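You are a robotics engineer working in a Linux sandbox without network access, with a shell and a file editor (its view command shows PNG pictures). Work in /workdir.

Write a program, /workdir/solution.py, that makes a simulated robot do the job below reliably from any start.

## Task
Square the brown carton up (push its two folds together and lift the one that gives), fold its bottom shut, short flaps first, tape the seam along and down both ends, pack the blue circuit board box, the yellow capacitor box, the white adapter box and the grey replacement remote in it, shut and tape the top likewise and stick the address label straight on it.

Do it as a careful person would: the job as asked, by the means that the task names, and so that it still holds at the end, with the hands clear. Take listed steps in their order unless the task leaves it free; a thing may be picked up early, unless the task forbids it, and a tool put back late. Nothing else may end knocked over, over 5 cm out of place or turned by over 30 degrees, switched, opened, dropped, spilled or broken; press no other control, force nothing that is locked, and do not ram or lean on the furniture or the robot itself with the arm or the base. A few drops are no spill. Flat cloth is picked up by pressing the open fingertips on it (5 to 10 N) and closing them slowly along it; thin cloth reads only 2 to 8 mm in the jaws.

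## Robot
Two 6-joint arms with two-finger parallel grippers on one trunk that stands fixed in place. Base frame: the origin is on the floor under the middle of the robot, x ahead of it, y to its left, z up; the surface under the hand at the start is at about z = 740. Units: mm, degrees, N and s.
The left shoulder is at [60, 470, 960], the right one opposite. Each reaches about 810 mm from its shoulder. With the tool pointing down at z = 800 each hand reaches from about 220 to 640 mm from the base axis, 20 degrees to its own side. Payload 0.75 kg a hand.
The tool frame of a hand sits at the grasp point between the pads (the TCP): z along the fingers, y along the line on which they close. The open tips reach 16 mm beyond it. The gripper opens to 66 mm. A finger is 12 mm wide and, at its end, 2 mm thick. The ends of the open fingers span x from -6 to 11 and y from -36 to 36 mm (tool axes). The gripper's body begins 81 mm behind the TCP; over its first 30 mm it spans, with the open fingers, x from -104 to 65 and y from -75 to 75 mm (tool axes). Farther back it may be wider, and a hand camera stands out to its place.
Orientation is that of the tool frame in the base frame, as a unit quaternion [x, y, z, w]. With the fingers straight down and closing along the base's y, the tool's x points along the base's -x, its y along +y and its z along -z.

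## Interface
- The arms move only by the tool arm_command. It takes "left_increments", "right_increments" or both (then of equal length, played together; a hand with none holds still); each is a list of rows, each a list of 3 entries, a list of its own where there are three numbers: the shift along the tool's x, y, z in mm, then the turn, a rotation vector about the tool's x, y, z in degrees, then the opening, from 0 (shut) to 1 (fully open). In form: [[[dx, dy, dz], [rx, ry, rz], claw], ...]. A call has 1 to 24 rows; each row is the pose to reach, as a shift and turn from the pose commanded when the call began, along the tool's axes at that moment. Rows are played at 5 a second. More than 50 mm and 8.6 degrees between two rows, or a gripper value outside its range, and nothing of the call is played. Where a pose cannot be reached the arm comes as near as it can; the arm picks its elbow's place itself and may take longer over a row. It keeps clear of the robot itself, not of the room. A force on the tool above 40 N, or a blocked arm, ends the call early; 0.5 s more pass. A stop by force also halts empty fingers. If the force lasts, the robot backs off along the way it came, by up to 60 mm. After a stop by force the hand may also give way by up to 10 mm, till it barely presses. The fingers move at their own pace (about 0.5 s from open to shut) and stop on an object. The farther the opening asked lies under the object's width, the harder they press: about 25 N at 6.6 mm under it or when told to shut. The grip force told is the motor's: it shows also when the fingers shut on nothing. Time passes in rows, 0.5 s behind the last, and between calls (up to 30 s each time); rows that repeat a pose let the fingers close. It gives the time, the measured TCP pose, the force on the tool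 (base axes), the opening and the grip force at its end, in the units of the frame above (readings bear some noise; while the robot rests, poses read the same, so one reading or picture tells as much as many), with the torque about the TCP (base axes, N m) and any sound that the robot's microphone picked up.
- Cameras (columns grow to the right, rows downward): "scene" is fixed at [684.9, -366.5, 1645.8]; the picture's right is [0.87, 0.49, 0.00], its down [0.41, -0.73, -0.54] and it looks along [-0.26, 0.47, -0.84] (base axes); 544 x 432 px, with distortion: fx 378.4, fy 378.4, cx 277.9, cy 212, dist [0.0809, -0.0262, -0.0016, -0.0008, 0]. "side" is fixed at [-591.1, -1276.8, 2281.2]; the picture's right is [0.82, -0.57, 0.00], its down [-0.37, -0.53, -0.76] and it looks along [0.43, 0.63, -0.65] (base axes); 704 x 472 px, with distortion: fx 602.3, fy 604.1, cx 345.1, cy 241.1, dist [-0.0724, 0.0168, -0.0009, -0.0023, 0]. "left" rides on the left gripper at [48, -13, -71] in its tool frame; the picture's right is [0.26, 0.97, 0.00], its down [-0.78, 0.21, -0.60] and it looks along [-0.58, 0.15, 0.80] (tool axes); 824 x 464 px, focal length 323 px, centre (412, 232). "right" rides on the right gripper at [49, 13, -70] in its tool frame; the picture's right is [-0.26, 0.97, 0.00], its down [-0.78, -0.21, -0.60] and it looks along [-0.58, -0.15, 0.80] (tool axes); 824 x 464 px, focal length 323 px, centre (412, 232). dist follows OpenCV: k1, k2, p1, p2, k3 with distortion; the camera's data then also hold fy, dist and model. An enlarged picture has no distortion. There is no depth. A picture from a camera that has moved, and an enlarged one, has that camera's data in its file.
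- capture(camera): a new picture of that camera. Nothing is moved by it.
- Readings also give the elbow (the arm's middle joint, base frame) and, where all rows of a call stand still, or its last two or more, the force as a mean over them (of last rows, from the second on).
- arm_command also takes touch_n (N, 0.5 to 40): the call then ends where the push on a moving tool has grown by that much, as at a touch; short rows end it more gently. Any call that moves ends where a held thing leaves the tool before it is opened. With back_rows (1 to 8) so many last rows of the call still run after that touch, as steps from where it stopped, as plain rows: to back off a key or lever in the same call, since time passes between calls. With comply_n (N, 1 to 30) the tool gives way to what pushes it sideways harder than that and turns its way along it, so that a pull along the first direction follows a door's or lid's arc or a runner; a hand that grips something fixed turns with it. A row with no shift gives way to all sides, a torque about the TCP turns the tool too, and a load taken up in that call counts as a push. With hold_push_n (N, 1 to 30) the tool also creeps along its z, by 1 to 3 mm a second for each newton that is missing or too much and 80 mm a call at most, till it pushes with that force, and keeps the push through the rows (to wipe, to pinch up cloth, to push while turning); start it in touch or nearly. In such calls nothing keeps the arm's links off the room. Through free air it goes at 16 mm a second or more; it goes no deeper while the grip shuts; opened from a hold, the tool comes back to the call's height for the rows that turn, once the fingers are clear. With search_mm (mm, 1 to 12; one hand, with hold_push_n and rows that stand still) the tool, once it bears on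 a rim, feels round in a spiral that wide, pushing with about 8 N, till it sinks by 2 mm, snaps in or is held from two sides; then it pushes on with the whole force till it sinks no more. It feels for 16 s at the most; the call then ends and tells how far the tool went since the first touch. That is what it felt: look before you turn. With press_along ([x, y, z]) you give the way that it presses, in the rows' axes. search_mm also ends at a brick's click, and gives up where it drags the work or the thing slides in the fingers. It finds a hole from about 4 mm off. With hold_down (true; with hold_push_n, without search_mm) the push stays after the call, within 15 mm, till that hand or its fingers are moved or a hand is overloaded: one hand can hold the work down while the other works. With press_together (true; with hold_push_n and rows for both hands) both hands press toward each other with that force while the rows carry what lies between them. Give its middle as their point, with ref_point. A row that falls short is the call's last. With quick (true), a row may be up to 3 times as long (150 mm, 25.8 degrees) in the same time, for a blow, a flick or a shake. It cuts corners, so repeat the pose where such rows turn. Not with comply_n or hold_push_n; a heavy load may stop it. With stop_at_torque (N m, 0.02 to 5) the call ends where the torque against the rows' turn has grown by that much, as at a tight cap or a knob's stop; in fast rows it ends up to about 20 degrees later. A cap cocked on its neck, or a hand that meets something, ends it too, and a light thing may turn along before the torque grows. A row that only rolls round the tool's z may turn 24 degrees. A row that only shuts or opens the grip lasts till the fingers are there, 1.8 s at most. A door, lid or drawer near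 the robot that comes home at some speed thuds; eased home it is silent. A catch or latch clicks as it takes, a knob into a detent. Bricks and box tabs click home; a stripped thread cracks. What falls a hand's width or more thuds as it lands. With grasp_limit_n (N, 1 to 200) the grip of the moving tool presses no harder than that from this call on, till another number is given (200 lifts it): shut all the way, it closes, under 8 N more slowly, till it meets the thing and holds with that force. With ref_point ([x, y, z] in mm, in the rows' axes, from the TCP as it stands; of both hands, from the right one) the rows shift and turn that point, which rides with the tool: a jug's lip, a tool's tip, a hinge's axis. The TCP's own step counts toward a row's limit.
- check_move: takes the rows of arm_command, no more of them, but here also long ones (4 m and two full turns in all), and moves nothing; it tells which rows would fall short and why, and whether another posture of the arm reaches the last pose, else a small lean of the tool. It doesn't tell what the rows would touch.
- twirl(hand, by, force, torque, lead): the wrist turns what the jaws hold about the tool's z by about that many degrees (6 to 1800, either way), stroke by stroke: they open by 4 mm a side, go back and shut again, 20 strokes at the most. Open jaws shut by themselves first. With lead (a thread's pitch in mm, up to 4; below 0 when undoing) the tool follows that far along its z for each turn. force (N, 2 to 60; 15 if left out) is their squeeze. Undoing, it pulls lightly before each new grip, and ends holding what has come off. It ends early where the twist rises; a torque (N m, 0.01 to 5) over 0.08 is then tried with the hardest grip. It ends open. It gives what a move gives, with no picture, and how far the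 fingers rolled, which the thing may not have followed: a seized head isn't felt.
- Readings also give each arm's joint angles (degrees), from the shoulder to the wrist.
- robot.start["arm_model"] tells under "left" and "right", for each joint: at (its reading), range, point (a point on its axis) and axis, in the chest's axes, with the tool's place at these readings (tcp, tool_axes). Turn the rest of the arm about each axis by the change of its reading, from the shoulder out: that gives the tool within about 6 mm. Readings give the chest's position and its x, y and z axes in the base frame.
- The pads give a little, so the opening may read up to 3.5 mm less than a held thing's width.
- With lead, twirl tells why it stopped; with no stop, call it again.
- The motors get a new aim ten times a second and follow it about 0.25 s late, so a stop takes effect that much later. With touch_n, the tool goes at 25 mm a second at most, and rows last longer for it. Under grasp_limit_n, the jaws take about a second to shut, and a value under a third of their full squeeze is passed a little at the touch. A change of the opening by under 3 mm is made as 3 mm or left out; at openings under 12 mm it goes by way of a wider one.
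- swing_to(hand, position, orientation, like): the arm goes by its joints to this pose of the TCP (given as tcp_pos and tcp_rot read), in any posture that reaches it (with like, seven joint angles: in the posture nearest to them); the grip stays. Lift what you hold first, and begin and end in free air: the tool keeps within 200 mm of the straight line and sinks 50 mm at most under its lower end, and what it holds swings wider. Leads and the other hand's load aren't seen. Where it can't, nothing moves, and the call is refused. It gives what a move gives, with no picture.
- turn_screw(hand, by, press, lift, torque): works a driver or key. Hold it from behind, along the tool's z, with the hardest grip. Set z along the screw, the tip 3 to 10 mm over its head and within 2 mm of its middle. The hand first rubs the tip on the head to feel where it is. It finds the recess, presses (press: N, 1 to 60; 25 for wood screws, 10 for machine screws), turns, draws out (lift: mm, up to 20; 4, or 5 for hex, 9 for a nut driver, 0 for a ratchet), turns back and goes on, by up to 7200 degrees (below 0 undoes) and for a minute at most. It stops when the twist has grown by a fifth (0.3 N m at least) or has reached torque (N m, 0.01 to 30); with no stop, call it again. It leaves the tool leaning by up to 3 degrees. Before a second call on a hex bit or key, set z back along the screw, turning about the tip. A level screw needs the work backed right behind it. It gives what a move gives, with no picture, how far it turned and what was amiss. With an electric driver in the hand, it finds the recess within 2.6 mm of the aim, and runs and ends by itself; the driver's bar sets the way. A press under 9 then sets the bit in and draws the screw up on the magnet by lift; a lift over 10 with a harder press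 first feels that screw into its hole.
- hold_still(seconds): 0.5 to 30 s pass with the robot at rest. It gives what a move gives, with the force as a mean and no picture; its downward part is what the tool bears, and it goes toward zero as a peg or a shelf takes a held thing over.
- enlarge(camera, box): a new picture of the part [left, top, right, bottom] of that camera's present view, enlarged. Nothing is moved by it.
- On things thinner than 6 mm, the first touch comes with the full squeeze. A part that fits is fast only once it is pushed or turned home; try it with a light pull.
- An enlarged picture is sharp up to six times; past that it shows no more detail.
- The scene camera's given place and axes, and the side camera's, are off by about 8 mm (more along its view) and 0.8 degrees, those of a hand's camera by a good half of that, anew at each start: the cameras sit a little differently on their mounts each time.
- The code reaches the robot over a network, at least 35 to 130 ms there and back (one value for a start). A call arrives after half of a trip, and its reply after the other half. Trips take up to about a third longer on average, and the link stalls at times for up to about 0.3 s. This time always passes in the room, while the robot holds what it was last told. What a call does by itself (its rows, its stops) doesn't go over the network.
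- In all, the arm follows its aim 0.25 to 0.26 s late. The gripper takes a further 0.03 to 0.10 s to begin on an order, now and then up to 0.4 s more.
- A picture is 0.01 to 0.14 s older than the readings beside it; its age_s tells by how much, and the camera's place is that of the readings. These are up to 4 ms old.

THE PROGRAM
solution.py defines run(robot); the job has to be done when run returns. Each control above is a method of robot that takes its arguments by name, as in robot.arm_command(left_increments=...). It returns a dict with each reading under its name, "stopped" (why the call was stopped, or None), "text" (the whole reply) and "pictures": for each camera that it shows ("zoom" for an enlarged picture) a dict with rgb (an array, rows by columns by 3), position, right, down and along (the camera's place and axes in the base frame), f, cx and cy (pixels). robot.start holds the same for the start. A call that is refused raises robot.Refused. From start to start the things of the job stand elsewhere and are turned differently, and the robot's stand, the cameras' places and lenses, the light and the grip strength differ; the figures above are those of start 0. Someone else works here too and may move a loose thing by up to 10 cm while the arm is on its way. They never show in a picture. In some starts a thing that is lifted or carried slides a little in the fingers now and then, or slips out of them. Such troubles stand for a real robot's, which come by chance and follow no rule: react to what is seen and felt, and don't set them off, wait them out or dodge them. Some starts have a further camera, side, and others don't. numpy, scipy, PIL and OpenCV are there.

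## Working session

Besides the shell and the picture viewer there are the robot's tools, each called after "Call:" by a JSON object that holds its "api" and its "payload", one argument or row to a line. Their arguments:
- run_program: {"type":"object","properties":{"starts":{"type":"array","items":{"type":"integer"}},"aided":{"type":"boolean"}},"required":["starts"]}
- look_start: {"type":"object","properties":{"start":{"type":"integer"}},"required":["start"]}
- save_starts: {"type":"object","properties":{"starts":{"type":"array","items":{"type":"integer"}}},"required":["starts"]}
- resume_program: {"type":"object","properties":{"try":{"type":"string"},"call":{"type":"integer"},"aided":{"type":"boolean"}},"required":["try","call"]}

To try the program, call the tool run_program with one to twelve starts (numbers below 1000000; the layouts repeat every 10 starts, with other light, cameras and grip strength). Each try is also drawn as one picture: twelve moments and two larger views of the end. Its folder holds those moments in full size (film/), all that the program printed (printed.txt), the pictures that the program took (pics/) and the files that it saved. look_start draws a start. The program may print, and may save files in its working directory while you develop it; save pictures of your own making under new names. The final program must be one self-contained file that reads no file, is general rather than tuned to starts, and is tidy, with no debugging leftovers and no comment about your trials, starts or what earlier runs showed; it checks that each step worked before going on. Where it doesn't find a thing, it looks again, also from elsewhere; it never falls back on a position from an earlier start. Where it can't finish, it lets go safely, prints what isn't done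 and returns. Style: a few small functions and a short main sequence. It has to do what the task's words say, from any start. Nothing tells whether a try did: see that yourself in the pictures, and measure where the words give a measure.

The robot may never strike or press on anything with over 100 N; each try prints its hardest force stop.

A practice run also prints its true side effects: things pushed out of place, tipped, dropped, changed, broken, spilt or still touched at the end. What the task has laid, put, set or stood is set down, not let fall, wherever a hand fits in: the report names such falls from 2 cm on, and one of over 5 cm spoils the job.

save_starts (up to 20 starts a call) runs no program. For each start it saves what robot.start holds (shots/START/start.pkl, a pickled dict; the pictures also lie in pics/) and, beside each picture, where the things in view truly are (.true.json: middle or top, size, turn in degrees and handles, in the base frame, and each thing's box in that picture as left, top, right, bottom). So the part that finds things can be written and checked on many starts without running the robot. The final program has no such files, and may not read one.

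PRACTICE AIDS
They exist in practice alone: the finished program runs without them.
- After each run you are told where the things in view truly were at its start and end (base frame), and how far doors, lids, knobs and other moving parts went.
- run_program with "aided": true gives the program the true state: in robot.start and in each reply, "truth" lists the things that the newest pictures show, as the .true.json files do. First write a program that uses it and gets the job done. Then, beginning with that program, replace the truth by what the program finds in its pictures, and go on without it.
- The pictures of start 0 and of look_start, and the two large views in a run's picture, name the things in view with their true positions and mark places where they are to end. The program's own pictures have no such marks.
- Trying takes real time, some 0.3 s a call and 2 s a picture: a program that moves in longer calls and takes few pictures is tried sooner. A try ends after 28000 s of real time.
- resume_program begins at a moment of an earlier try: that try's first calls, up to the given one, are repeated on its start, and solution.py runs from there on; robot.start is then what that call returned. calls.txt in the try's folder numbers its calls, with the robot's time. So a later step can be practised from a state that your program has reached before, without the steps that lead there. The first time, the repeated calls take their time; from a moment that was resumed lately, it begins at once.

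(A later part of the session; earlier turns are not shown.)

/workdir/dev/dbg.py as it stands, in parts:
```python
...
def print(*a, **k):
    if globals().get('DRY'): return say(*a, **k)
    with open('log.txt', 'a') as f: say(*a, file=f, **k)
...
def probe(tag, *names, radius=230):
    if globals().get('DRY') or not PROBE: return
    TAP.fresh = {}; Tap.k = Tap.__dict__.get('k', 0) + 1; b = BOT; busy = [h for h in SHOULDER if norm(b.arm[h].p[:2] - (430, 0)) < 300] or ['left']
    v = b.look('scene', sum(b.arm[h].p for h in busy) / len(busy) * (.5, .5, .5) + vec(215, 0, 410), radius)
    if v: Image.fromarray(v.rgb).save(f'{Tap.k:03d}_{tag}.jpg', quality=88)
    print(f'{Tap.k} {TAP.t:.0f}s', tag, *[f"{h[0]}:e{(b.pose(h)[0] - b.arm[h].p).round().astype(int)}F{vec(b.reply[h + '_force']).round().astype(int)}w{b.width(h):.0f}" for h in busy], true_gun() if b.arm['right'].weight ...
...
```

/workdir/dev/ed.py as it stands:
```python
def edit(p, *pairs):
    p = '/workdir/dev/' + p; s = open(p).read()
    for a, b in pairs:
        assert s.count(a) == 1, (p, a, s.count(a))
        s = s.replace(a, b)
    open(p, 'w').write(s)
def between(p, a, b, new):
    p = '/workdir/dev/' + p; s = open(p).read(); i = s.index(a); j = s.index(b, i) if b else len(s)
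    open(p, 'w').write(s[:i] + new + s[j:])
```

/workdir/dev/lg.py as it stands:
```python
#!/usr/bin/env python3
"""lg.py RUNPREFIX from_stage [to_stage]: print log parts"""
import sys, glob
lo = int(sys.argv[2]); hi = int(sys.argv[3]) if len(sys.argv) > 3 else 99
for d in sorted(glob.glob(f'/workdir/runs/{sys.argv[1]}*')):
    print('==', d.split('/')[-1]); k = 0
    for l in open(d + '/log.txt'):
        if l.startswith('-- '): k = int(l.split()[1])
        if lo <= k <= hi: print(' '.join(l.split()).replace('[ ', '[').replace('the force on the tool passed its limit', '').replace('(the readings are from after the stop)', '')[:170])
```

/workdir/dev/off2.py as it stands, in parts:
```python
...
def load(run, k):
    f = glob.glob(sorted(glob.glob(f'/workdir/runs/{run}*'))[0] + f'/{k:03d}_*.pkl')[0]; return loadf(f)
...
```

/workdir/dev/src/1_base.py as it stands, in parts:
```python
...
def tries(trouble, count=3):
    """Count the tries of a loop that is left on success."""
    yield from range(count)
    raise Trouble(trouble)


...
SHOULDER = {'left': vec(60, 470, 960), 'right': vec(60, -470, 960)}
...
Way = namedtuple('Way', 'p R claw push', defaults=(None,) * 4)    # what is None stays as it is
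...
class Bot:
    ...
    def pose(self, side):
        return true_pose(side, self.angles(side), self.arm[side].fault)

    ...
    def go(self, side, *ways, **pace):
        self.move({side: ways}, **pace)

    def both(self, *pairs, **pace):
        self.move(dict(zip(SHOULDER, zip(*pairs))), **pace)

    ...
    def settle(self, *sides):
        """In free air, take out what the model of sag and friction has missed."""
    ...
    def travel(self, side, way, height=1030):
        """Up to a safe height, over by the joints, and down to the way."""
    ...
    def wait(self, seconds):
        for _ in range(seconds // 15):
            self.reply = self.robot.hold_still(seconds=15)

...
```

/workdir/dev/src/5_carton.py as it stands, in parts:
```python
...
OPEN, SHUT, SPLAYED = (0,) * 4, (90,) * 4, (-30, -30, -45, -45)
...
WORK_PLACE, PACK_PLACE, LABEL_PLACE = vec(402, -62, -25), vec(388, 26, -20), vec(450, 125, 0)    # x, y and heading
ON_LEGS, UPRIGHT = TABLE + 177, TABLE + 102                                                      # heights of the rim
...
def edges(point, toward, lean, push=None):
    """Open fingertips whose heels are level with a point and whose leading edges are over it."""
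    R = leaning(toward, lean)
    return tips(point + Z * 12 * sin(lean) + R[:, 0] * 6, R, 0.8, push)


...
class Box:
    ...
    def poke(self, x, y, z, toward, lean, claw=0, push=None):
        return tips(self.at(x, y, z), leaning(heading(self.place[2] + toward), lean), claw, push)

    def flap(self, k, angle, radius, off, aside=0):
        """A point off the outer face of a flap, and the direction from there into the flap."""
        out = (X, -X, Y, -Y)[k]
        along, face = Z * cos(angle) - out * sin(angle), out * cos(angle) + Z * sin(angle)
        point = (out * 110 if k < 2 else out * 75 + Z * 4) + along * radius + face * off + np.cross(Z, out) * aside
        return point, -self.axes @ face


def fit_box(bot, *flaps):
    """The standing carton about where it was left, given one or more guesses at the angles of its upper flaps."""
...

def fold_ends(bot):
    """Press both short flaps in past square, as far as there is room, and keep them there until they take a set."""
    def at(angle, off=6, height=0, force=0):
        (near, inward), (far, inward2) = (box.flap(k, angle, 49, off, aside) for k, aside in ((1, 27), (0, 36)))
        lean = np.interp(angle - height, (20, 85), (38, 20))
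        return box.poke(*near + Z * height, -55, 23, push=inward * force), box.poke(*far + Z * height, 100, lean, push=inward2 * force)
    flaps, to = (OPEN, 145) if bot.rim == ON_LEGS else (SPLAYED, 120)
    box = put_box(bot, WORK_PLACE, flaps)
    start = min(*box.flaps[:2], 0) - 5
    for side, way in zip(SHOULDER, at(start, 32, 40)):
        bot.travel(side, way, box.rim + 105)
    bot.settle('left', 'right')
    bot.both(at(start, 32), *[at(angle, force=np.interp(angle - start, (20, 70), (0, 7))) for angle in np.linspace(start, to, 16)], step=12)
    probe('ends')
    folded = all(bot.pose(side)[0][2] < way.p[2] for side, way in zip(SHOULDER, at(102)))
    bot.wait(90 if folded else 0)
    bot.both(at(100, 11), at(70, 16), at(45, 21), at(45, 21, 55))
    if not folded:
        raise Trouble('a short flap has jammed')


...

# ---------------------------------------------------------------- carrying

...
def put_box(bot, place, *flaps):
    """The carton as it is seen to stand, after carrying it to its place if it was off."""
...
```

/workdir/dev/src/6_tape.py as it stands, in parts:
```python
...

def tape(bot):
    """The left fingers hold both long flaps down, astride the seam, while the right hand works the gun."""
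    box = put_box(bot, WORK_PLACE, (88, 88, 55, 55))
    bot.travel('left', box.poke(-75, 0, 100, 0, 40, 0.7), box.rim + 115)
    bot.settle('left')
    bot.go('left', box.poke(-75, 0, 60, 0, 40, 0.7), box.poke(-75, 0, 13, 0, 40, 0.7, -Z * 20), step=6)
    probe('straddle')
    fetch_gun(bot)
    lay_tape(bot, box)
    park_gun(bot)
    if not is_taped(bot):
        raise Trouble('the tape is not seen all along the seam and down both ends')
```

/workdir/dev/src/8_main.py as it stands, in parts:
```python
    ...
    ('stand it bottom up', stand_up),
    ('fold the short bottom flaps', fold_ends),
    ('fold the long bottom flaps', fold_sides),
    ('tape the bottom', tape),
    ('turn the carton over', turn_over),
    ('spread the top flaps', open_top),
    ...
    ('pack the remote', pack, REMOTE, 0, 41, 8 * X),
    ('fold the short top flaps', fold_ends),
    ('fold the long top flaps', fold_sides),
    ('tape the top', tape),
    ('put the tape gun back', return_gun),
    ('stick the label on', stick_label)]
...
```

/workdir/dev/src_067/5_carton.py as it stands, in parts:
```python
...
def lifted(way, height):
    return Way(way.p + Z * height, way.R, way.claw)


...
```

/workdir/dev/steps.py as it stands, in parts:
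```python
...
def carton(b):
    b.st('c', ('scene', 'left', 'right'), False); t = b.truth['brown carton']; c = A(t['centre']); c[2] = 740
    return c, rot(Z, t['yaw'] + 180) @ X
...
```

```bash
cd /workdir/dev; for s in 10 11 12 13 14 15 16 17 18 19; do echo "== $s"; ./lg.py 071_start$s 0 16 | awk '/^--/{if(name)printf "%s:%d ", name, n; name=$2; n=0; next} /RAISE|STOP|TXT|WITHDRAW/{x=x "\n   [" name "] " substr($0,1,140)} {n++} END{print x}'; done
```

```text
== 10
1:6 2:1 3:7 4:5 5:6 6:2 7:2 8:27 9:2 10:5 11:2 12:7 13:7 14:7 15:7 
   [8] TXT 787.3 heard: snap
== 11
1:7 2:1 3:7 4:5 5:6 6:3 7:2 8:27 9:2 10:5 11:2 12:7 13:7 14:7 15:7 
   [1] TXT 204.9 right hand out of reach, approached as far as the arm can: row 13 (row 13: the arm would meet the robot's body; short by 4.0 mm an
   [8] TXT 813.0 heard: snap
== 12
1:6 2:1 3:7 4:5 5:6 6:2 7:2 8:27 9:3 10:5 11:4 12:7 13:7 14:7 15:7 
   [8] TXT 791.4 heard: snap
== 13
1:6 2:1 3:7 4:5 5:6 6:2 7:2 8:27 9:3 10:5 11:2 12:7 13:7 14:9 15:7 
   [8] TXT 776.2 heard: snap
== 14
1:6 2:1 3:7 4:5 5:6 6:2 7:2 8:27 9:2 10:5 11:2 12:7 13:8 14:7 15:7 
   [8] TXT 776.9 heard: snap
== 15
1:6 2:1 3:8 4:5 5:6 6:2 7:2 8:27 9:2 10:5 11:2 12:7 13:7 14:9 15:7 
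   [3] STOP 271.5 stopped in row 15 (right hand):  at 40 N ; the command
   [8] TXT 780.4 heard: snap
== 16
1:6 2:1 3:7 4:5 5:6 6:2 7:2 8:27 9:2 10:5 11:2 12:7 13:7 14:7 15:7 
   [8] TXT 799.8 heard: snap
== 17
1:14 2:1 3:7 4:5 5:6 6:3 7:2 8:27 9:2 10:5 11:2 12:7 13:11 14:7 15:7 
   [1] STOP 202.0 stopped in row 6 (right hand): the held thing left the tool; the commanded pose is now the measured one
   [1] RAISE stopped in row 6 (right hand): the held thing left the tool ['clear_gun_away', 'take_gun', 'shift', 'go', 'move']
   [1] WITHDRAW 202.0
   [8] TXT 862.5 heard: snap
== 18
1:6 2:1 3:7 4:5 5:6 6:2 7:2 8:27 9:3 10:5 11:2 12:17 13:7 14:7 15:7 
   [8] TXT 788.8 heard: snap
   [12] STOP 1109.2 stopped in row 6 (left hand): the held thing left the tool; the commanded pose is now the measured one
   [12] RAISE stopped in row 6 (left hand): the held thing left the tool ['_run_code', 'pack', 'pick', 'go', 'move']
   [12] WITHDRAW 1109.2
== 19
1:6 2:1 3:7 4:5 5:6 6:2 7:2 8:27 9:2 10:5 11:2 12:7 13:7 14:7 15:11 
   [8] TXT 772.8 heard: snap
```

```bash
cd /workdir/dev; for s in 10 11 12 13 14 15 16 17 18 19; do echo "== $s"; ./lg.py 071_start$s 8 8 | grep '^tape'; done;  for s in 10 12; do ./lg.py 071_start$s 18 18 | grep '^tape'; done; for s in 10 11 13 14 15 16 17 18; do ./lg.py 071_start$s 16 16 | cut -c1-200; done
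```

```text
== 10
tape [20.2 21. 21.3 22.8]
tape [21.5 22.5 23.1 24.6]
tape [12.4 12.9 13.5 15. ]
== 11
tape [19.5 19.9 20.1 21.1]
tape [22.3 22.8 23.4 24.3]
tape [11. 11.2 11.5 13.1]
== 12
tape [9.2 11.5 16.9 21.5]
tape [21.7 21.9 22.2 22.9]
tape [11.9 12.3 12.4 13.3]
== 13
tape [16.5 17. 17.9 20. ]
tape [22.3 22.7 23.6 24.7]
tape [9.7 10.1 10.5 11.9]
== 14
tape [20.1 20.5 20.7 21.2]
tape [18.2 19. 20.1 21.7]
tape [9.3 9.3 9.9 11.2]
== 15
tape [15. 15.3 15.9 18.9]
tape [21.4 21.7 22. 22.3]
tape [10. 10.7 11.4 12.7]
== 16
tape [18.4 18.8 19.4 20.8]
tape [22.4 22.8 23.3 24.1]
tape [9.7 10.3 10.9 12.5]
== 17
tape [7.1 9.9 15.8 20.3]
tape [21. 21.6 21.9 22.8]
tape [11.4 11.6 12.5 14.6]
== 18
tape [5.6 9.9 16.5 21.2]
tape [21.2 21.6 21.9 22.1]
tape [10. 10.6 11.4 12. ]
== 19
tape [19.8 20.2 20.8 22. ]
tape [21.2 21.4 21.7 23.5]
tape [10.8 11.1 11.7 12.4]
tape [20.4 20.9 21.3 22.3]
tape [13.4 15.2 16.8 18.7]
tape [12.8 13.4 13.7 14.4]
tape [7. 9.3 15.9 20.8]
tape [17.4 18.1 18.9 19.6]
tape [12. 12.3 12.7 13.4]
== 071_start10
-- 16 fold_ends
90 1292s box [385. 28.3 -19.4 91.5 -32.5 -32.2 -42.2 -43.4] q0.79 3 | c[362 -44 792]y160t90 fb90 bb90 w89 rb90 lb90 ft-48 bt-46 rt-32 lt-33
91 1328s box [404.3 -60.4 -25.4 92.1 -32.2 -32.3 -42. -42. ] q0.82 3 | c[374 -131 792]y155t90 bt-46 w89 rt-32 lt-33 ft-48 bb90 lb90 fb90
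92 1350s ends l:e[1 2 -2]F[3 0 7]w0 r:e[1 -7 -4]F[0 3 6]w0 c[374 -131 792]y155t90 rt120 lt121 w89 rb90 lb90 bt-46 ft-48 bb90
== 071_start11
-- 16 fold_ends
91 1301s box [382.4 31. -19.1 92.6 -35.1 -34.3 -41.7 -39.6] q0.84 3 | c[354 -41 792]y161t90 fb90 bb90 w88 lb90 rb90 ft-47 bt-47 lt-34 rt-34
92 1336s box [404.3 -60.9 -25.3 92.3 -34.8 -35.3 -42.5 -45.2] q0.85 3 | c[368 -128 792]y155t90 bt-47 w88 lt-34 rt-34 ft-47 bb90 rb90 lb90 fb90
93 1358s ends l:e[1 1 -1]F[6 -5 8]w0 r:e[-2 -7 -2]F[2 2 7]w0 c[368 -127 792]y155t90 rt120 lt121 w88 lb90 rb90 bt-47 ft-47
== 071_start13
-- 16 fold_ends
93 1314s box [382. 32.5 -19.9 91.9 -33. -34.7 -43.5 -46.2] q0.77 3 | c[352 -44 792]y160t90 fb90 bb90 w88 rb90 lb90 ft-46 bt-47 rt-33 lt-33
94 1350s box [402.1 -62.1 -25.9 92.4 -34.1 -34.3 -43.2 -44.3] q0.79 3 | c[365 -136 792]y155t90 bt-47 w88 lt-33 rt-33 ft-46 bb90 rb90 lb90 fb90
95 1371s ends l:e[2 2 -1]F[5 -2 10]w0 r:e[1 -5 -5]F[-2 1 6]w0 c[365 -135 792]y155t90 rt120 lt122 w88 rb90 lb90 bt-47 bb90
== 071_start14
-- 16 fold_ends
91 1273s box [385.4 25.3 -19.4 92. -34.8 -31.8 -42.6 -44.8] q0.81 3 | c[361 -44 792]y162t90 fb90 bb90 w88 rb90 lb90 ft-47 bt-45 rt-32 lt-33
92 1308s box [401.5 -61.7 -25.5 92.3 -34.6 -36.1 -42.9 -42.8] q0.83 3 | c[370 -128 792]y156t90 bt-45 w88 lt-33 rt-32 ft-47 bb90 lb90 rb90 fb90
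93 1329s ends l:e[2 0 -3]F[8 -8 10]w0 r:e[2 -2 -3]F[2 3 6]w0 c[370 -128 792]y156t90 rt120 lt120 w88 rb90 lb90 bt-45 ft-47
== 071_start15
-- 16 fold_ends
92 1296s box [384.6 28.6 -19.8 91.5 -32.9 -31.7 -44.1 -45.3] q0.75 3 | c[362 -44 792]y160t90 fb90 bb90 w89 lb90 rb90 ft-49 bt-48 lt-32 rt-33
93 1332s box [403.9 -59.8 -25.3 92. -33.3 -33.8 -43.8 -48. ] q0.78 3 | c[375 -129 792]y155t90 bt-48 w89 lt-32 ft-48 bb90 rb90 lb90 fb90 rt-33
94 1354s ends l:e[1 1 1]F[3 -1 7]w0 r:e[4 -5 -3]F[-3 -1 7]w0 c[374 -128 792]y155t90 rt120 lt122 w89 rb90 lb90 bt-48 ft-48
== 071_start16
-- 16 fold_ends
90 1315s box [380.8 26.8 -18.2 92.1 -33.9 -29.9 -42.6 -45.4] q0.77 3 | c[358 -51 792]y161t90 fb90 bb90 w88 rb90 lb90 ft-47 bt-46 rt-32 lt-34
91 1352s box [403. -63.9 -25.2 91.6 -33. -31.6 -42.6 -42. ] q0.78 3 | c[369 -139 792]y154t90 bt-46 w88 rt-32 lt-34 ft-47 bb90 rb90 lb90 fb90
92 1375s ends l:e[-1 1 -2]F[4 -4 8]w0 r:e[2 -6 -5]F[-2 -1 7]w0 c[369 -138 792]y154t90 rt120 lt122 w88 lb90 rb90 ft-47 bt-46
== 071_start17
-- 16 fold_ends
99 1402s box [381.7 28.5 -19.7 91.9 -30.5 -34.9 -43.3 -46.4] q0.73 3 | c[353 -44 792]y161t90 fb90 bb90 w89 rb90 lb90 ft-47 bt-45 rt-33 lt-34
100 1437s box [403.9 -60.6 -25.6 92.3 -31.4 -35.9 -42.5 -47.9] q0.77 3 | c[368 -132 792]y155t90 bt-45 w89 lt-34 rt-33 ft-47 bb90 lb90 rb90 fb90
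101 1460s ends l:e[1 1 -1]F[5 -5 8]w0 r:e[4 -6 -3]F[1 4 8]w0 c[368 -131 792]y155t90 rt120 lt122 w89 rb90 lb90 bt-45 ft-47
== 071_start18
-- 16 fold_ends
97 1367s box [382.1 28.6 -19.8 93. -36.4 -33. -42.5 -48.3] q0.75 3 | c[363 -45 792]y161t90 fb90 bb90 w88 lb90 rb90 ft-48 bt-46 rt-33 lt-34
98 1404s box [403.1 -61.5 -26.1 92.8 -35.4 -34.2 -43.1 -47.3] q0.78 3 | c[377 -132 792]y155t90 bt-46 w88 rt-33 lt-34 ft-48 bb90 lb90 fb90
99 1426s ends l:e[0 5 -2]F[2 -2 12]w0 r:e[-2 -5 -2]F[-4 -2 13]w0 c[369 -130 792]y154t90 rt120 lt122 w88 rb90 lb90 bt-46 fb90
```

```bash
cd /workdir/dev; cat off2.py t2.py ed.py dbg.py fakes.py; nproc
```

```text
import glob, pickle, sys
src = ''.join(open(f).read() for f in sorted(glob.glob('/workdir/dev/src/*.py'))); exec(src)
np.set_printoptions(precision=2, suppress=True, linewidth=200)
def load(run, k):
    f = glob.glob(sorted(glob.glob(f'/workdir/runs/{run}*'))[0] + f'/{k:03d}_*.pkl')[0]; return loadf(f)
def loadf(f):
    tag, v, ws, truth = pickle.load(open(f, 'rb')); views = []
    for w in ws: x = View.__new__(View); x.__dict__.update(w); views.append(x)
    return tag, v, views, truth
def seen(*a): pass
exec(open('/workdir/dev/off2.py').read())
Q = []; seen = lambda tag, v, q, *a: Q.append((v, q))
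class B: rim = UPRIGHT
import re
for d in sorted(glob.glob('/workdir/runs/06[78]*')):
    L = open(d + '/log.txt').read()
    m = re.search(r'open_top\n(.*?)(\n-- |$)', L, re.S)
    if not m: continue
    for k in [int(x) for x in re.findall(r'^(\d+) \d+s box', m[1], re.M)][:3]:
        tag, v0, views, truth = load(d.split('/')[-1], k); b = B(); b.place = v0[:3]
        for w in views: w.place = w.place + Z * (8 if '8_start4' in d else 0)
        views_of = lambda *a: views; fit_box(b, OPEN, (0, 0, -40, -40), SPLAYED)
        print(d[-10:], k, Q[-1][0][4:], [truth.get(f'brown carton {n} top flap', {}).get('now') for n in ('left', 'right', 'back', 'front')], flush=True)
for run, ks in (('068_start0', (51, 52, 120, 121)), ('068_start4', (144, 145))):
    for k in ks:
        L = open(glob.glob(f'/workdir/runs/{run}')[0] + '/log.txt').read()
        kb = max(int(x) for x in re.findall(r'^(\d+) \d+s box', L, re.M) if int(x) < k); v = load(run, kb)[1]
        box_ = Box(v[:3], ON_LEGS if k < 100 or '4' in run[-1] else UPRIGHT); view = load(run, k)[2][0]; end = -1 if k - kb == 2 else 1
        red = view.sample(view.colours(), grid(box_.at(112 * end, -60, 0), box_.y, -Z * 5, 121, 17))[..., 1]
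        print(run, k, end, np.round(100 * (red[:, 48:73].mean(1) - np.c_[red[:, :18], red[:, -18:]].mean(1))).astype(int))
def edit(p, *pairs):
    p = '/workdir/dev/' + p; s = open(p).read()
    for a, b in pairs:
        assert s.count(a) == 1, (p, a, s.count(a))
        s = s.replace(a, b)
    open(p, 'w').write(s)
def between(p, a, b, new):
    p = '/workdir/dev/' + p; s = open(p).read(); i = s.index(a); j = s.index(b, i) if b else len(s)
    open(p, 'w').write(s[:i] + new + s[j:])


# ================================================================ development tail
import pickle, time, json, traceback
from PIL import Image
np.set_printoptions(precision=1, suppress=True, linewidth=220)
RESUME = None
say = print
def print(*a, **k):
    if globals().get('DRY'): return say(*a, **k)
    with open('log.txt', 'a') as f: say(*a, file=f, **k)
class Tap:
    def __init__(s, robot): s.r = robot; s.start = robot.start; s.Refused = robot.Refused; s.n = 0; s.truth = {}; s.fresh = {}; s.t = robot.start['time_s']; s.take(robot.start); s.views = []
    def take(s, r):
        for t in r.get('truth') or []: s.truth[t['name']] = s.fresh[t['name']] = t
    def __getattr__(s, name):
        def call(**kw):
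            r = getattr(s.r, name)(**kw); s.n += 1; s.take(r); s.t = r.get('time_s', s.t)
            if name in ('arm_command', 'swing_to', 'hold_still'):
                for l in r['text'].split('\n'):
                    if l and not l.startswith(('time_s', 'left_', 'right_', 'chest', 'elbow', 'stopped', 'left j', 'right j', 'stops so far', 'left joints', 'right joints')) and (HEAR or not l.startswith('heard: rip')): print('TXT', s.t, l[:130])
                if r['stopped']: print('STOP', s.t, r['stopped'][:130])
            return r
        return call
HEAR = False
def withdraw(bot, _w=withdraw):
    print('WITHDRAW', TAP.t, [f.name for f in traceback.extract_tb(LAST[0])][1:] if LAST else ''); probe('mishap', 'box', 'remote', 'gun', 'label')
    try: _w(bot)
    except Exception as e: print('WITHDRAW FAILED', repr(e)); raise
LAST = []
def _init(self, msg): Exception.__init__(self, msg); print('RAISE', msg, [f.name for f in traceback.extract_stack()[:-1] if f.name not in ('run', 'attempt', 'trace_move', '<module>')][-5:])
Trouble.__init__ = _init
def note(*a): print(*[np.round(v, 2) if isinstance(v, float) else v for v in a])
def save(name, rgb): TAP.k = getattr(TAP.__class__, 'k', 0); Tap.k = Tap.__dict__.get('k', 0) + 1; Image.fromarray(rgb).save(f'{Tap.k:03d}_{name}.png')
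SEEN = []
def overlay(view, shape):
    im = view.rgb.copy()
    for p in sum(shape.values(), []): cv2.polylines(im, [cv2.convexHull(np.int32(view.project(p) * 16))], True, (0, 255, 255), 1, cv2.LINE_AA, 4)
    return im
def brief(*names):
    out = []
    for n, t in TAP.fresh.items():
        if n.startswith('brown carton') and 'carton' in names:
            if n == 'brown carton': out.insert(0, f"c{vec(t['centre']).astype(int)}y{t['yaw']:.0f}t{t['tilt']}")
            elif 'now' in t and (abs(t['now']) > 3) and not (n.endswith('wall') and any(o[0] == 'w' for o in out)): out.append(f"w{180 - t['now'] if 'back' in n else t['now']:.0f}" if n.endswith('wall') else f"{n.split()[2][0]}{n.split()[3][0]}{t['now']:.0f}")
        elif any(k in n for k in names if k != 'carton') and 'centre' in t and not n.startswith(('brown carton', 'goal')): out.append(f"{n[:6]}{vec(t['centre']).astype(int)}y{t.get('yaw')}t{t.get('tilt')}")
    return ' '.join(out)
def seen(tag, v, quality, views, shape):
    if globals().get('DRY'): return
    views = [w for w in views if w]; Tap.k = Tap.__dict__.get('k', 0) + 1
    print(f'{Tap.k} {TAP.t:.0f}s', tag, vec(v), f'q{quality:.2f}', len(views), '|', brief('carton' if tag in ('lying', 'box') else 'gun' if tag in ('gun', 'held') else re.split('[ _]', tag)[0]))
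    ims = [cv2.resize(overlay(w, shape), (w.rgb.shape[1] * 432 // w.rgb.shape[0], 432)) for w in views]
    if ims: Image.fromarray(np.hstack(ims)).save(f'{Tap.k:03d}_{tag}.jpg', quality=88)
    pickle.dump((tag, v, [w.__dict__ for w in views], dict(TAP.fresh)), open(f'{Tap.k:03d}_{tag}.pkl', 'wb')); TAP.fresh = {}
PROBE = True
def probe(tag, *names, radius=230):
    if globals().get('DRY') or not PROBE: return
    TAP.fresh = {}; Tap.k = Tap.__dict__.get('k', 0) + 1; b = BOT; busy = [h for h in SHOULDER if norm(b.arm[h].p[:2] - (430, 0)) < 300] or ['left']
    v = b.look('scene', sum(b.arm[h].p for h in busy) / len(busy) * (.5, .5, .5) + vec(215, 0, 410), radius)
    if v: Image.fromarray(v.rgb).save(f'{Tap.k:03d}_{tag}.jpg', quality=88)
    print(f'{Tap.k} {TAP.t:.0f}s', tag, *[f"{h[0]}:e{(b.pose(h)[0] - b.arm[h].p).round().astype(int)}F{vec(b.reply[h + '_force']).round().astype(int)}w{b.width(h):.0f}" for h in busy], true_gun() if b.arm['right'].weight > 0 else '', brief('carton', *names)); TAP.fresh = {}
def find(view, thing, around, radius, ignore=None, _find=find):
    p, a, q = _find(view, thing, around, radius, ignore); L, W = thing.marks[0][2:4]
    seen(thing.name + f'_r{radius}', (*p, a), q, [view], {0: [p + box((-L / 2, L / 2), (-W / 2, W / 2), (0,)) @ turn(Z * a).T]}); return p, a, q
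def true_box():
    t = TAP.truth['brown carton']; h = (t['yaw'] + 115) % 180 - 115; c = vec(t['centre']); y = heading(h + 90)
    return c + y * 75 + Z * 57.5, turn(Z * h)
def true_gun():
    t = TAP.fresh.get('red tape gun')
    if not t: return ''
    c = vec(t['centre']); h = vec(t['handles'][0]) - c; G0 = BOT.pose('right')[1] @ BOT.grip[1].T
    def res(v):
        G = turn(v) @ G0; x = G[:, 0]; e = heading(t['yaw'])
        return [*(G @ vec(-93.6, -17.5, 0) - h), 2 * (np.degrees(np.arccos(G[2, 2])) - t['tilt']), (x[0] * e[1] - x[1] * e[0]) * 200, 0.01 * (v @ G0[:, 0])]
    G = turn(least_squares(res, np.zeros(3)).x) @ G0; o, B = true_box(); O = (c - G @ vec(-141.5, 50.5, 0) - o) @ B; g = B.T @ G
    return f"ROLLER{O.round().astype(int)} lean{azimuth((-g[2, 0], g[0, 0])):.0f} tilt{np.degrees(np.arcsin(g[2, 2])):.0f} yaw{azimuth((-g[1, 2], g[0, 2])):.0f}"
TRACE = []
def trace_move(self, ways, _move=Bot.move, **pace):
    if not TRACE or globals().get('DRY'): return _move(self, ways, **pace)
    legs = list(zip(*ways.values()))
    for i in range(0, len(legs), TRACE[0]):
        _move(self, dict(zip(ways, zip(*legs[i:i + TRACE[0]]))), **pace); probe('t')
Bot.move = trace_move
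def run(robot):
    global TAP, BOT
    TAP = Tap(robot); MARKS = []
    if RESUME and robot.start['time_s'] > 1:
        t = robot.start['time_s']; n, k0, state, truth = pickle.loads(RESUME[min(RESUME, key=lambda s: abs(s - t + 0.2) + 5 * np.abs(vec(pickle.loads(RESUME[s])[2]['reply']['right_joint angles']) - robot.start.get('right_joint angles', 0)).max() * ('right_joint angles' in robot.start))]); bot = Bot.__new__(Bot); TAP.n = n; TAP.truth = truth
        bot.__dict__.update(state); bot.robot = TAP
        bot.arm = {h: Arm(h) for h in SHOULDER}
        for h in SHOULDER: bot.arm[h].__dict__.update(state['arm'][h])
        bot.lens = {}
        for h, d in state['lens'].items(): bot.lens[h] = View.__new__(View); bot.lens[h].__dict__.update(d); bot.lens[h].rgb = bot.lens[h].picture['rgb'] = np.zeros(d['shape'], np.uint8)
    else: bot = Bot(TAP); k0 = 0
    BOT = bot
    def mark(k):
        st = {a: v for a, v in bot.__dict__.items() if a != 'robot'}; st['arm'] = {h: a.__dict__ for h, a in bot.arm.items()}; st['reply'] = {a: v for a, v in bot.reply.items() if a not in ('pictures', 'truth', 'arm_model')}
        st['lens'] = {h: dict(f=v.f, place=v.place, axes=v.axes, shape=v.rgb.shape, picture={a: w for a, w in v.picture.items() if a != 'rgb'}) for h, v in bot.lens.items()}
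        MARKS.append((k, TAP.n, pickle.dumps((TAP.n, k, st, TAP.truth)))); pickle.dump(MARKS, open('marks.pkl', 'wb'))
    try:
        for k, stage in enumerate(STAGES):
            if k >= k0:
                mark(k); print('--', k, stage[0].__name__)
                if not attempt(bot, *stage): raise Trouble('given up')
        mark(len(STAGES))
    except Trouble as e: print('TROUBLE at stage', k, TAP.t, e); say('TROUBLE at stage', k, TAP.t, e, [f.name for f in traceback.extract_tb(e.__traceback__)][1:-1])
    except Exception: say('stage', k, traceback.format_exc()[-700:])
FAKE_WIDTH = {'left': 3, 'right': 22}
def fake():
    G = globals(); lying = [(452, 243, 97, 2), (452, 243, 97, 2), (452, 243, 97, 2), (440, 130, 75, 2), (440, 130, 75, 33), (440, 130, 108, 33), (440, 35, 90, 90)]; fits = [0.5]; splays = [(0, 0, 0, 0), (0, 0, -40, -40), SPLAYED]
    def calibrate(bot): rest(bot)
    def see_lying(bot, *a, **k): v = lying.pop(0) if len(lying) > 1 else lying[0]; return vec(v[0], v[1], TABLE), heading(v[2]), v[3], TABLE
    def see_gun(bot, middle, *s):
        t = TAP.truth['red tape gun']; R = turn(Z * t['yaw'])
        return PARKING if middle[0] < 190 else (vec(t['centre']) - R @ (GUN_MIDDLE * (1, 1, 0)), R)
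    def feel_gun(bot): bot.grip = GRIP[0], turn(Y * -17) @ GRIP[1]; bot.arm['right'].lever = -GRIP[0] @ bot.grip[1]
    def fit_box(bot, flaps, *more): return Box(bot.place, bot.rim, vec(splays.pop(0) if more else flaps), fits.pop() if fits else .95)
    def find(view, thing, around, radius, ignore=None):
        t = [t for n, t in TAP.truth.items() if thing.name.split()[0] in n and 'feeder' not in n][0]; FAKE_WIDTH[thing.side] = thing.marks[0][3]
        if radius < 30 or thing is STUCK_LABEL: return around, 0, .9
        return vec(*t['centre'][:2], thing.top), t['yaw'] + 90 * (thing is LABEL), .9
    def take(bot, f=take_gun): FAKE_WIDTH['right'] = 22; f(bot)
    def shows_tape(view, *a): assert view; return True
    G.update(find=find, take_gun=take, shows_tape=shows_tape)
    G.update(see_lying=see_lying, see_gun=see_gun, feel_gun=feel_gun, fit_box=fit_box); STAGES[0] = (calibrate,)
    if 'fake2' in G: fake2()
2
```

```bash
cd /workdir/dev; cp -r src src_071; for s in 10 11 12 13 14 15 16 17 18 19; do ./lg.py 071_start$s 8 8 | grep -A1 'snap' | tail -1 | cut -c1-30; done | tr '\n' ';'; echo
cat > /tmp/e.py <<'EOF'
exec(open('/workdir/dev/ed.py').read())
between('src/5_carton.py', 'def fold_ends(bot):', '# ---------------------------------------------------------------- carrying', '''def fold_ends(bot, box):
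    """Press both short flaps in past square, as far as there is room, and keep them there until they take a set."""
    def at(angle, off=6, height=0, force=0):
        (near, inward), (far, inward2) = (box.flap(k, angle, 49, off, aside) for k, aside in ((1, 27), (0, 36)))
        lean = np.interp(angle - height, (20, 85), (38, 20))
        return box.poke(*near + Z * height, -55, 23, push=inward * force), box.poke(*far + Z * height, 100, lean, push=inward2 * force)
    start, to = min(*box.flaps[:2], 0) - 5, 145 if bot.rim == ON_LEGS else 120
    for side, way in zip(SHOULDER, at(start, 32, 40)):
        bot.travel(side, way, box.rim + 105)
    bot.settle('left', 'right')
    bot.both(at(start, 32), *[at(angle, force=np.interp(angle - start, (20, 70), (0, 7))) for angle in np.linspace(start, to, 16)], step=12)
    probe('ends')
    if all(bot.pose(side)[0][2] < way.p[2] for side, way in zip(SHOULDER, at(102))):
        bot.wait(90)
    bot.both(at(100, 11), at(70, 16), at(45, 21), at(45, 21, 55))


def fold_sides(bot, box, wedged):
    """Press both long flaps shut until they take a set; the hands come in past their edges.

    Where the short flaps still stand too high, the right jaws wedge them down until the left flap is over them.
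    """
    def wedge(z, claw, push=None):
        return box.poke(0, -0.3 * z, z, 90, 25, claw, push)

    def at(k, angle, off=6, radius=48, force=0, down=0):
        point, inward = box.flap(k, angle, radius, off)
        lean = 58 if wedged and k == 2 else 48
        return box.poke(*point, -65 if k == 2 else 125, lean, push=inward * force - Z * down)

    def sweep(k, angles, down):
        return [at(k, angle, force=np.interp(angle - starts[k], (10, 70), (0, 9)), down=np.interp(angle, (20, 60), (0, down)))
                for angle in angles]

    starts = box.flaps - 8
    beside, behind = ([at(k, starts[k], 28, radius) for k in (2, 3)] for radius in (92, 48))
    bot.travel('left', beside[0], box.rim + 105)
    bot.travel('right', wedge(60, 0.6) if wedged else beside[1], box.rim + 105)
    bot.settle('left', 'right')
    if wedged:
        bot.both((behind[0], wedge(12, 0.6)), (Way(), Way(claw=1)), (Way(), Way()), step=10)
        bot.go('right', wedge(-22, 1, -Z * 6), step=4)
        probe('wedge')
        bot.both(*[(way, Way(push=-way.push * (1, 1, 0) - Z * 6)) for way in sweep(2, np.linspace(starts[2], 68, 14), 5)], step=10)
        probe('l68')
        bot.go('right', wedge(-22, 0.3), Way(), wedge(90, 0.3), step=15)
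        bot.go('left', *sweep(2, np.linspace(68, 90, 5), 5), step=10)
        bot.go('right', Way(bot.arm['right'].p - box.y * 140 + Z * 30, claw=0), beside[1], behind[1])
        probe('behind')
        bot.go('right', *sweep(3, np.linspace(starts[3], 90, 14), 3), step=10)
    else:
        turns = np.linspace(0, 90 - min(starts[2:]), 14)
        bot.both(behind, *zip(*[sweep(k, np.minimum(starts[k] + turns, 90), 3) for k in (2, 3)]), step=10)
    probe('both')
    if all(bot.pose(side)[0][2] < at(k, 70).p[2] for side, k in zip(SHOULDER, (2, 3))):
        bot.wait(30)
    bot.both((at(2, 60, 16), at(3, 60, 16)), [lifted(at(k, 30, 40), 70) for k in (2, 3)])


def fold_flaps(bot):
    """Fold the short flaps and then the long ones until all are seen to stay down; returns the carton."""
    states = list(itertools.product(*zip(OPEN if bot.rim == ON_LEGS else SPLAYED, (80, 80, 50, 50))))
    for k in tries('the flaps do not stay folded', 6):
        box = put_box(bot, WORK_PLACE, SHUT, *states)
        ends, sides = np.split(box.flaps > 28, 2)
        if sides.all():
            return box
        if ends.all() or sides.any():
            fold_sides(bot, box, not sides.any() and (k > 1 or bot.rim == UPRIGHT))
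        else:
            fold_ends(bot, box)


''')
edit('src/6_tape.py', ('box = put_box(bot, WORK_PLACE, (88, 88, 55, 55))', 'box = fold_flaps(bot)'),
  ('def tape(bot):\n    """The left fingers', 'def shut_and_tape(bot):\n    """The left fingers'))
edit('src/8_main.py', ("""    ('fold the short bottom flaps', fold_ends),
    ('fold the long bottom flaps', fold_sides),
    ('tape the bottom', tape),
""", """    ('shut and tape the bottom', shut_and_tape),
"""), ("""    ('fold the short top flaps', fold_ends),
    ('fold the long top flaps', fold_sides),
    ('tape the top', tape),
""", """    ('shut and tape the top', shut_and_tape),
"""))
EOF
python3 /tmp/e.py
cat > t3.py <<'EOF'
exec(open('/workdir/dev/off2.py').read())
import re, time
Q = []; seen = lambda tag, v, q, *a: Q.append((v, q))
class B: pass
for d in sorted(glob.glob('/workdir/runs/071*'))[int(sys.argv[1])::2]:
    L = open(d + '/log.txt').read()
    for st in (6, 7, 8, 16, 17, 18):
        m = re.search(rf'-- {st} \w+\n(.*?)(\n-- |$)', L, re.S)
        for k in [int(x) for x in re.findall(r'^(\d+) \d+s box', m[1], re.M)][:2 if st in (16, 17, 18) else 1]:
            tag, v0, views, truth = load(d.split('/')[-1], k); b = B(); b.rim = ON_LEGS if st < 9 else UPRIGHT
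            b.place = v0[:3] + np.random.randn(3) * (8, 8, 2)
            states = list(itertools.product(*zip(OPEN if b.rim == ON_LEGS else SPLAYED, (80, 80, 50, 50))))
            views_of = lambda *a: views; t = time.time(); fit_box(b, SHUT, *states)
            w = 'bottom' if st < 9 else 'top'
            print(d[-7:], st, k, np.round(Q[-1][0][:3] - v0[:3]), np.round(Q[-1][0][4:]), [round(truth.get(f'brown carton {n} {w} flap', {}).get('now', 999)) for n in ('left', 'right', 'back', 'front')], round(Q[-1][1], 2), round(time.time() - t), flush=True)
EOF
export OMP_NUM_THREADS=1 OPENBLAS_NUM_THREADS=1; (timeout 560 python3 t3.py 0 > /tmp/t3a.txt 2>&1 & timeout 560 python3 t3.py 1 > /tmp/t3b.txt 2>&1; wait); cat /tmp/t3a.txt /tmp/t3b.txt
```

```text
45 790s cut l:e[2 1 -1]F[1 0 1;46 815s cut l:e[-1 1 1]F[0 0 1;46 802s held [-196.6 32.2 -6.5;46 787s held [-200.7 32.1 -0.6;46 788s held [-199.8 32.5 -5.4;45 780s cut l:e[3 1 1]F[0 0 18;46 810s held [-200.1 33.3 -3.2;50 865s cut l:e[0 1 0]F[1 -1 1;45 791s cut l:e[1 2 1]F[0 0 18;46 784s held [-202.3 32.7 -3.9;
start10 6 26 [0. 0. 0.] [6. 0. 4. 1.] [0, 999, 1, 999] 0.97 5
start10 7 28 [0. 0. 0.] [79. 79.  1. -0.] [87, 93, -1, -1] 0.97 5
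start10 8 30 [-0. -0. -0.] [86. 86. 55. 56.] [88, 93, 53, 53] 0.97 5
start10 16 90 [-0.  0.  0.] [-32. -32. -42. -43.] [-33, -32, -46, -48] 0.79 5
start10 16 91 [ 0. -0. -0.] [-32. -32. -42. -43.] [-33, -32, -46, -48] 0.82 5
start10 17 93 [-0. -0. -0.] [ 79.  80. -42. -43.] [74, 72, -46, -48] 0.89 5
start10 18 97 [-0.  1. -0.] [83. 86. 52. 52.] [88, 88, 52, 51] 0.94 5
start10 18 116 [0. 0. 0.] [92. 93. 98. 91.] [90, 90, 90, 90] 0.94 5
start12 6 26 [ 0. -0. -0.] [ 2. -1. -1.  1.] [0, 999, -1, 999] 0.96 4
start12 7 28 [ 0. -0. -0.] [90. 81. -2.  0.] [87, 94, -1, -1] 0.97 5
start12 8 30 [-0.  0.  0.] [81. 80. 56. 55.] [88, 94, 53, 53] 0.96 5
start12 16 93 [0. 0. 0.] [-35. -30. -42. -48.] [-34, -30, -46, -47] 0.76 5
start12 16 94 [ 0. -0. -0.] [-34. -34. -43. -47.] [-34, -30, -46, -47] 0.79 5
start12 17 96 [ 0. -0. -0.] [ 78.  80. -42. -46.] [74, 72, -46, -47] 0.88 4
start12 18 100 [-0.  0. -0.] [ 78. 105.  53.  53.] [88, 88, 51, 51] 0.94 4
start12 18 119 [-0. -0. -0.] [90. 92. 91. 92.] [90, 90, 90, 90] 0.94 4
start14 6 26 [-0.  0.  0.] [ 8.  2. -0. -1.] [0, 999, 0, 999] 0.96 5
start14 7 28 [ 0. -0. -0.] [80. 83. -2.  1.] [86, 93, -1, -1] 0.97 5
start14 8 30 [ 0. -1. -0.] [86. 86. 56. 55.] [88, 93, 53, 53] 0.97 4
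start14 16 91 [0. 0. 0.] [-35. -32. -42. -44.] [-33, -32, -45, -47] 0.81 4
start14 16 92 [ 0.  0. -0.] [-35. -35. -43. -43.] [-33, -32, -45, -47] 0.83 4
start14 17 94 [-0. -0.  0.] [ 84.  85. -43. -44.] [74, 72, -45, -47] 0.92 4
start14 18 98 [ 0. -0. -0.] [ 84.  88.  52. -43.] [86, 88, 51, -47] 0.93 4
start14 18 99 [ 0. -1. -1.] [ 84.  88.  52. -43.] [86, 88, 51, -47] 0.93 4
start16 6 26 [ 0.  0. -0.] [ 7.  2.  2. -1.] [0, 999, 0, 999] 0.96 5
start16 7 28 [-0.  1.  0.] [84. 79.  1. -2.] [86, 94, -1, -1] 0.96 5
start16 8 30 [-0. -0. -0.] [86. 86. 55. 55.] [88, 93, 53, 53] 0.95 5
start16 16 90 [ 0.  0. -0.] [-34. -30. -43. -44.] [-34, -32, -46, -47] 0.77 4
start16 16 91 [-0.  0. -0.] [-34. -30. -43. -42.] [-34, -32, -46, -47] 0.78 4
start16 17 93 [ 0.  0. -0.] [ 80.  84. -43. -43.] [74, 72, -46, -47] 0.87 4
start16 18 97 [ 0.  0. -0.] [84. 87. 55.  8.] [86, 88, 51, 6] 0.94 4
start16 18 98 [-0. -0.  0.] [82. 85. 51.  9.] [86, 88, 50, 6] 0.93 4
start18 6 26 [ 0. -0.  0.] [ 0. -0. -0.  1.] [-1, 999, 0, 999] 0.95 4
start18 7 28 [ 0. -0. -0.] [79. 85. -2.  1.] [94, 95, -1, -1] 0.97 4
start18 8 30 [-0.  0.  0.] [84. 76. 55. 55.] [89, 93, 53, 53] 0.97 4
start18 16 97 [ 0.  0. -0.] [-36. -34. -42. -49.] [-34, -33, -46, -48] 0.75 4
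start18 16 98 [-0.  0.  0.] [-36. -34. -43. -48.] [-34, -33, -46, -48] 0.78 4
start18 17 100 [ 0.  0. -0.] [ 79.  76. -43. -47.] [74, 72, -45, -48] 0.88 4
start18 18 104 [-0.  1. -1.] [ 79.  80.  51. -47.] [85, 89, 51, -48] 0.9 4
start18 18 105 [-0.  2. -1.] [ 79.  81.  51. -45.] [85, 89, 51, -48] 0.9 4
start11 6 26 [ 0.  0. -0.] [ 1.  5. -1. -1.] [0, 999, 0, 999] 0.95 5
start11 7 29 [-1.  1.  0.] [16. 82. -2.  0.] [86, 93, -1, -1] 0.97 5
start11 8 31 [ 0.  0. -0.] [87. 79. 55. 54.] [88, 93, 53, 53] 0.97 5
start11 16 91 [-0. -0.  0.] [-35. -33. -42. -42.] [-34, -34, -47, -47] 0.84 5
start11 16 92 [0. 0. 0.] [-34. -35. -41. -45.] [-34, -34, -47, -47] 0.85 5
start11 17 94 [-0.  0. -0.] [ 77.  81. -42. -43.] [74, 72, -47, -47] 0.94 5
start11 18 98 [-0.  1. -0.] [ 83.  78.  51. -44.] [86, 88, 50, -47] 0.94 5
start11 18 117 [ 0. -0. -0.] [ 85.  83.  51. -31.] [86, 88, 50, -36] 0.94 5
start13 6 26 [ 0. -0.  0.] [ 6. -1.  1.  1.] [-1, 999, 1, 999] 0.96 4
start13 7 28 [-0. -0.  0.] [81. 77. -1.  1.] [87, 94, -1, -1] 0.97 5
start13 8 30 [-0. -0.  0.] [86. 83. 54. 56.] [88, 94, 53, 53] 0.96 5
start13 16 93 [-0.  0.  0.] [-33. -33. -43. -46.] [-33, -33, -47, -46] 0.77 5
start13 16 94 [0. 0. 0.] [-34. -34. -43. -45.] [-33, -33, -47, -46] 0.79 5
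start13 17 96 [-0. -0. -0.] [ 75.  82. -44. -44.] [74, 72, -46, -46] 0.9 4
start13 18 100 [ 0.  0. -0.] [ 83.  82.  50. -43.] [86, 88, 50, -46] 0.91 4
start13 18 101 [-0.  0.  0.] [ 82.  87.  50. -43.] [86, 88, 50, -46] 0.91 4
start15 6 26 [-0.  0. -0.] [ 2. -1.  0.  2.] [-1, 999, 0, 999] 0.95 5
start15 7 28 [ 0. -0. -0.] [85. 88. -2.  1.] [86, 93, -1, -1] 0.97 4
start15 8 30 [-0.  0.  0.] [83. 82. 55. 54.] [88, 93, 53, 53] 0.96 4
start15 16 92 [ 0.  0. -0.] [-33. -32. -44. -45.] [-32, -33, -48, -49] 0.75 4
start15 16 93 [0. 1. 0.] [-33. -33. -44. -49.] [-32, -33, -48, -48] 0.78 4
start15 17 95 [-0. -0. -0.] [ 80.  84. -44. -49.] [74, 72, -47, -48] 0.87 4
start15 18 99 [ 1.  1. -1.] [ 79.  82.  50. -46.] [86, 88, 50, -49] 0.88 4
start15 18 118 [ 1.  3. -1.] [ 81.  82.  50. -46.] [86, 88, 50, -48] 0.88 5
start17 6 30 [ 0. -0. -0.] [ 6. -3.  2.  1.] [0, 999, 0, 999] 0.93 4
start17 7 33 [ 0.  0. -0.] [101.  89.   1.  -1.] [86, 93, -1, -1] 0.96 5
start17 8 35 [ 0. -0. -0.] [105.  89.  56.  55.] [88, 93, 53, 53] 0.95 4
start17 16 99 [-0.  0. -0.] [-31. -35. -43. -47.] [-34, -33, -45, -47] 0.73 4
start17 16 100 [ 0.  0. -0.] [-31. -36. -42. -48.] [-34, -33, -45, -47] 0.77 4
start17 17 102 [ 0. -0.  0.] [ 79.  79. -43. -45.] [74, 72, -45, -47] 0.86 4
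start17 18 106 [ 0. -1. -0.] [82. 78. 56.  7.] [86, 88, 51, 6] 0.9 4
start17 18 107 [-0.  0.  0.] [80. 78. 52.  7.] [86, 88, 51, 6] 0.89 4
start19 6 26 [-0.  0. -0.] [-1.  8. -1. -1.] [0, 999, 0, 999] 0.96 4
start19 7 28 [ 0. -0. -0.] [79. 76. -3.  0.] [87, 93, -1, -1] 0.96 4
start19 8 30 [-0.  0. -0.] [85. 85. 55. 55.] [88, 93, 53, 53] 0.96 4
start19 16 94 [0. 0. 0.] [-35. -34. -42. -44.] [-34, -32, -46, -47] 0.78 4
start19 16 95 [ 0. -0.  0.] [-35. -34. -42. -44.] [-34, -32, -46, -47] 0.8 4
start19 17 97 [ 0.  0. -0.] [ 82.  80. -42. -44.] [74, 72, -46, -47] 0.88 4
start19 18 101 [-0. -0.  0.] [84. 87. 53. 10.] [86, 88, 50, 8] 0.94 4
start19 18 102 [-0. -0. -0.] [84. 88. 51.  8.] [86, 88, 50, 8] 0.93 4
```

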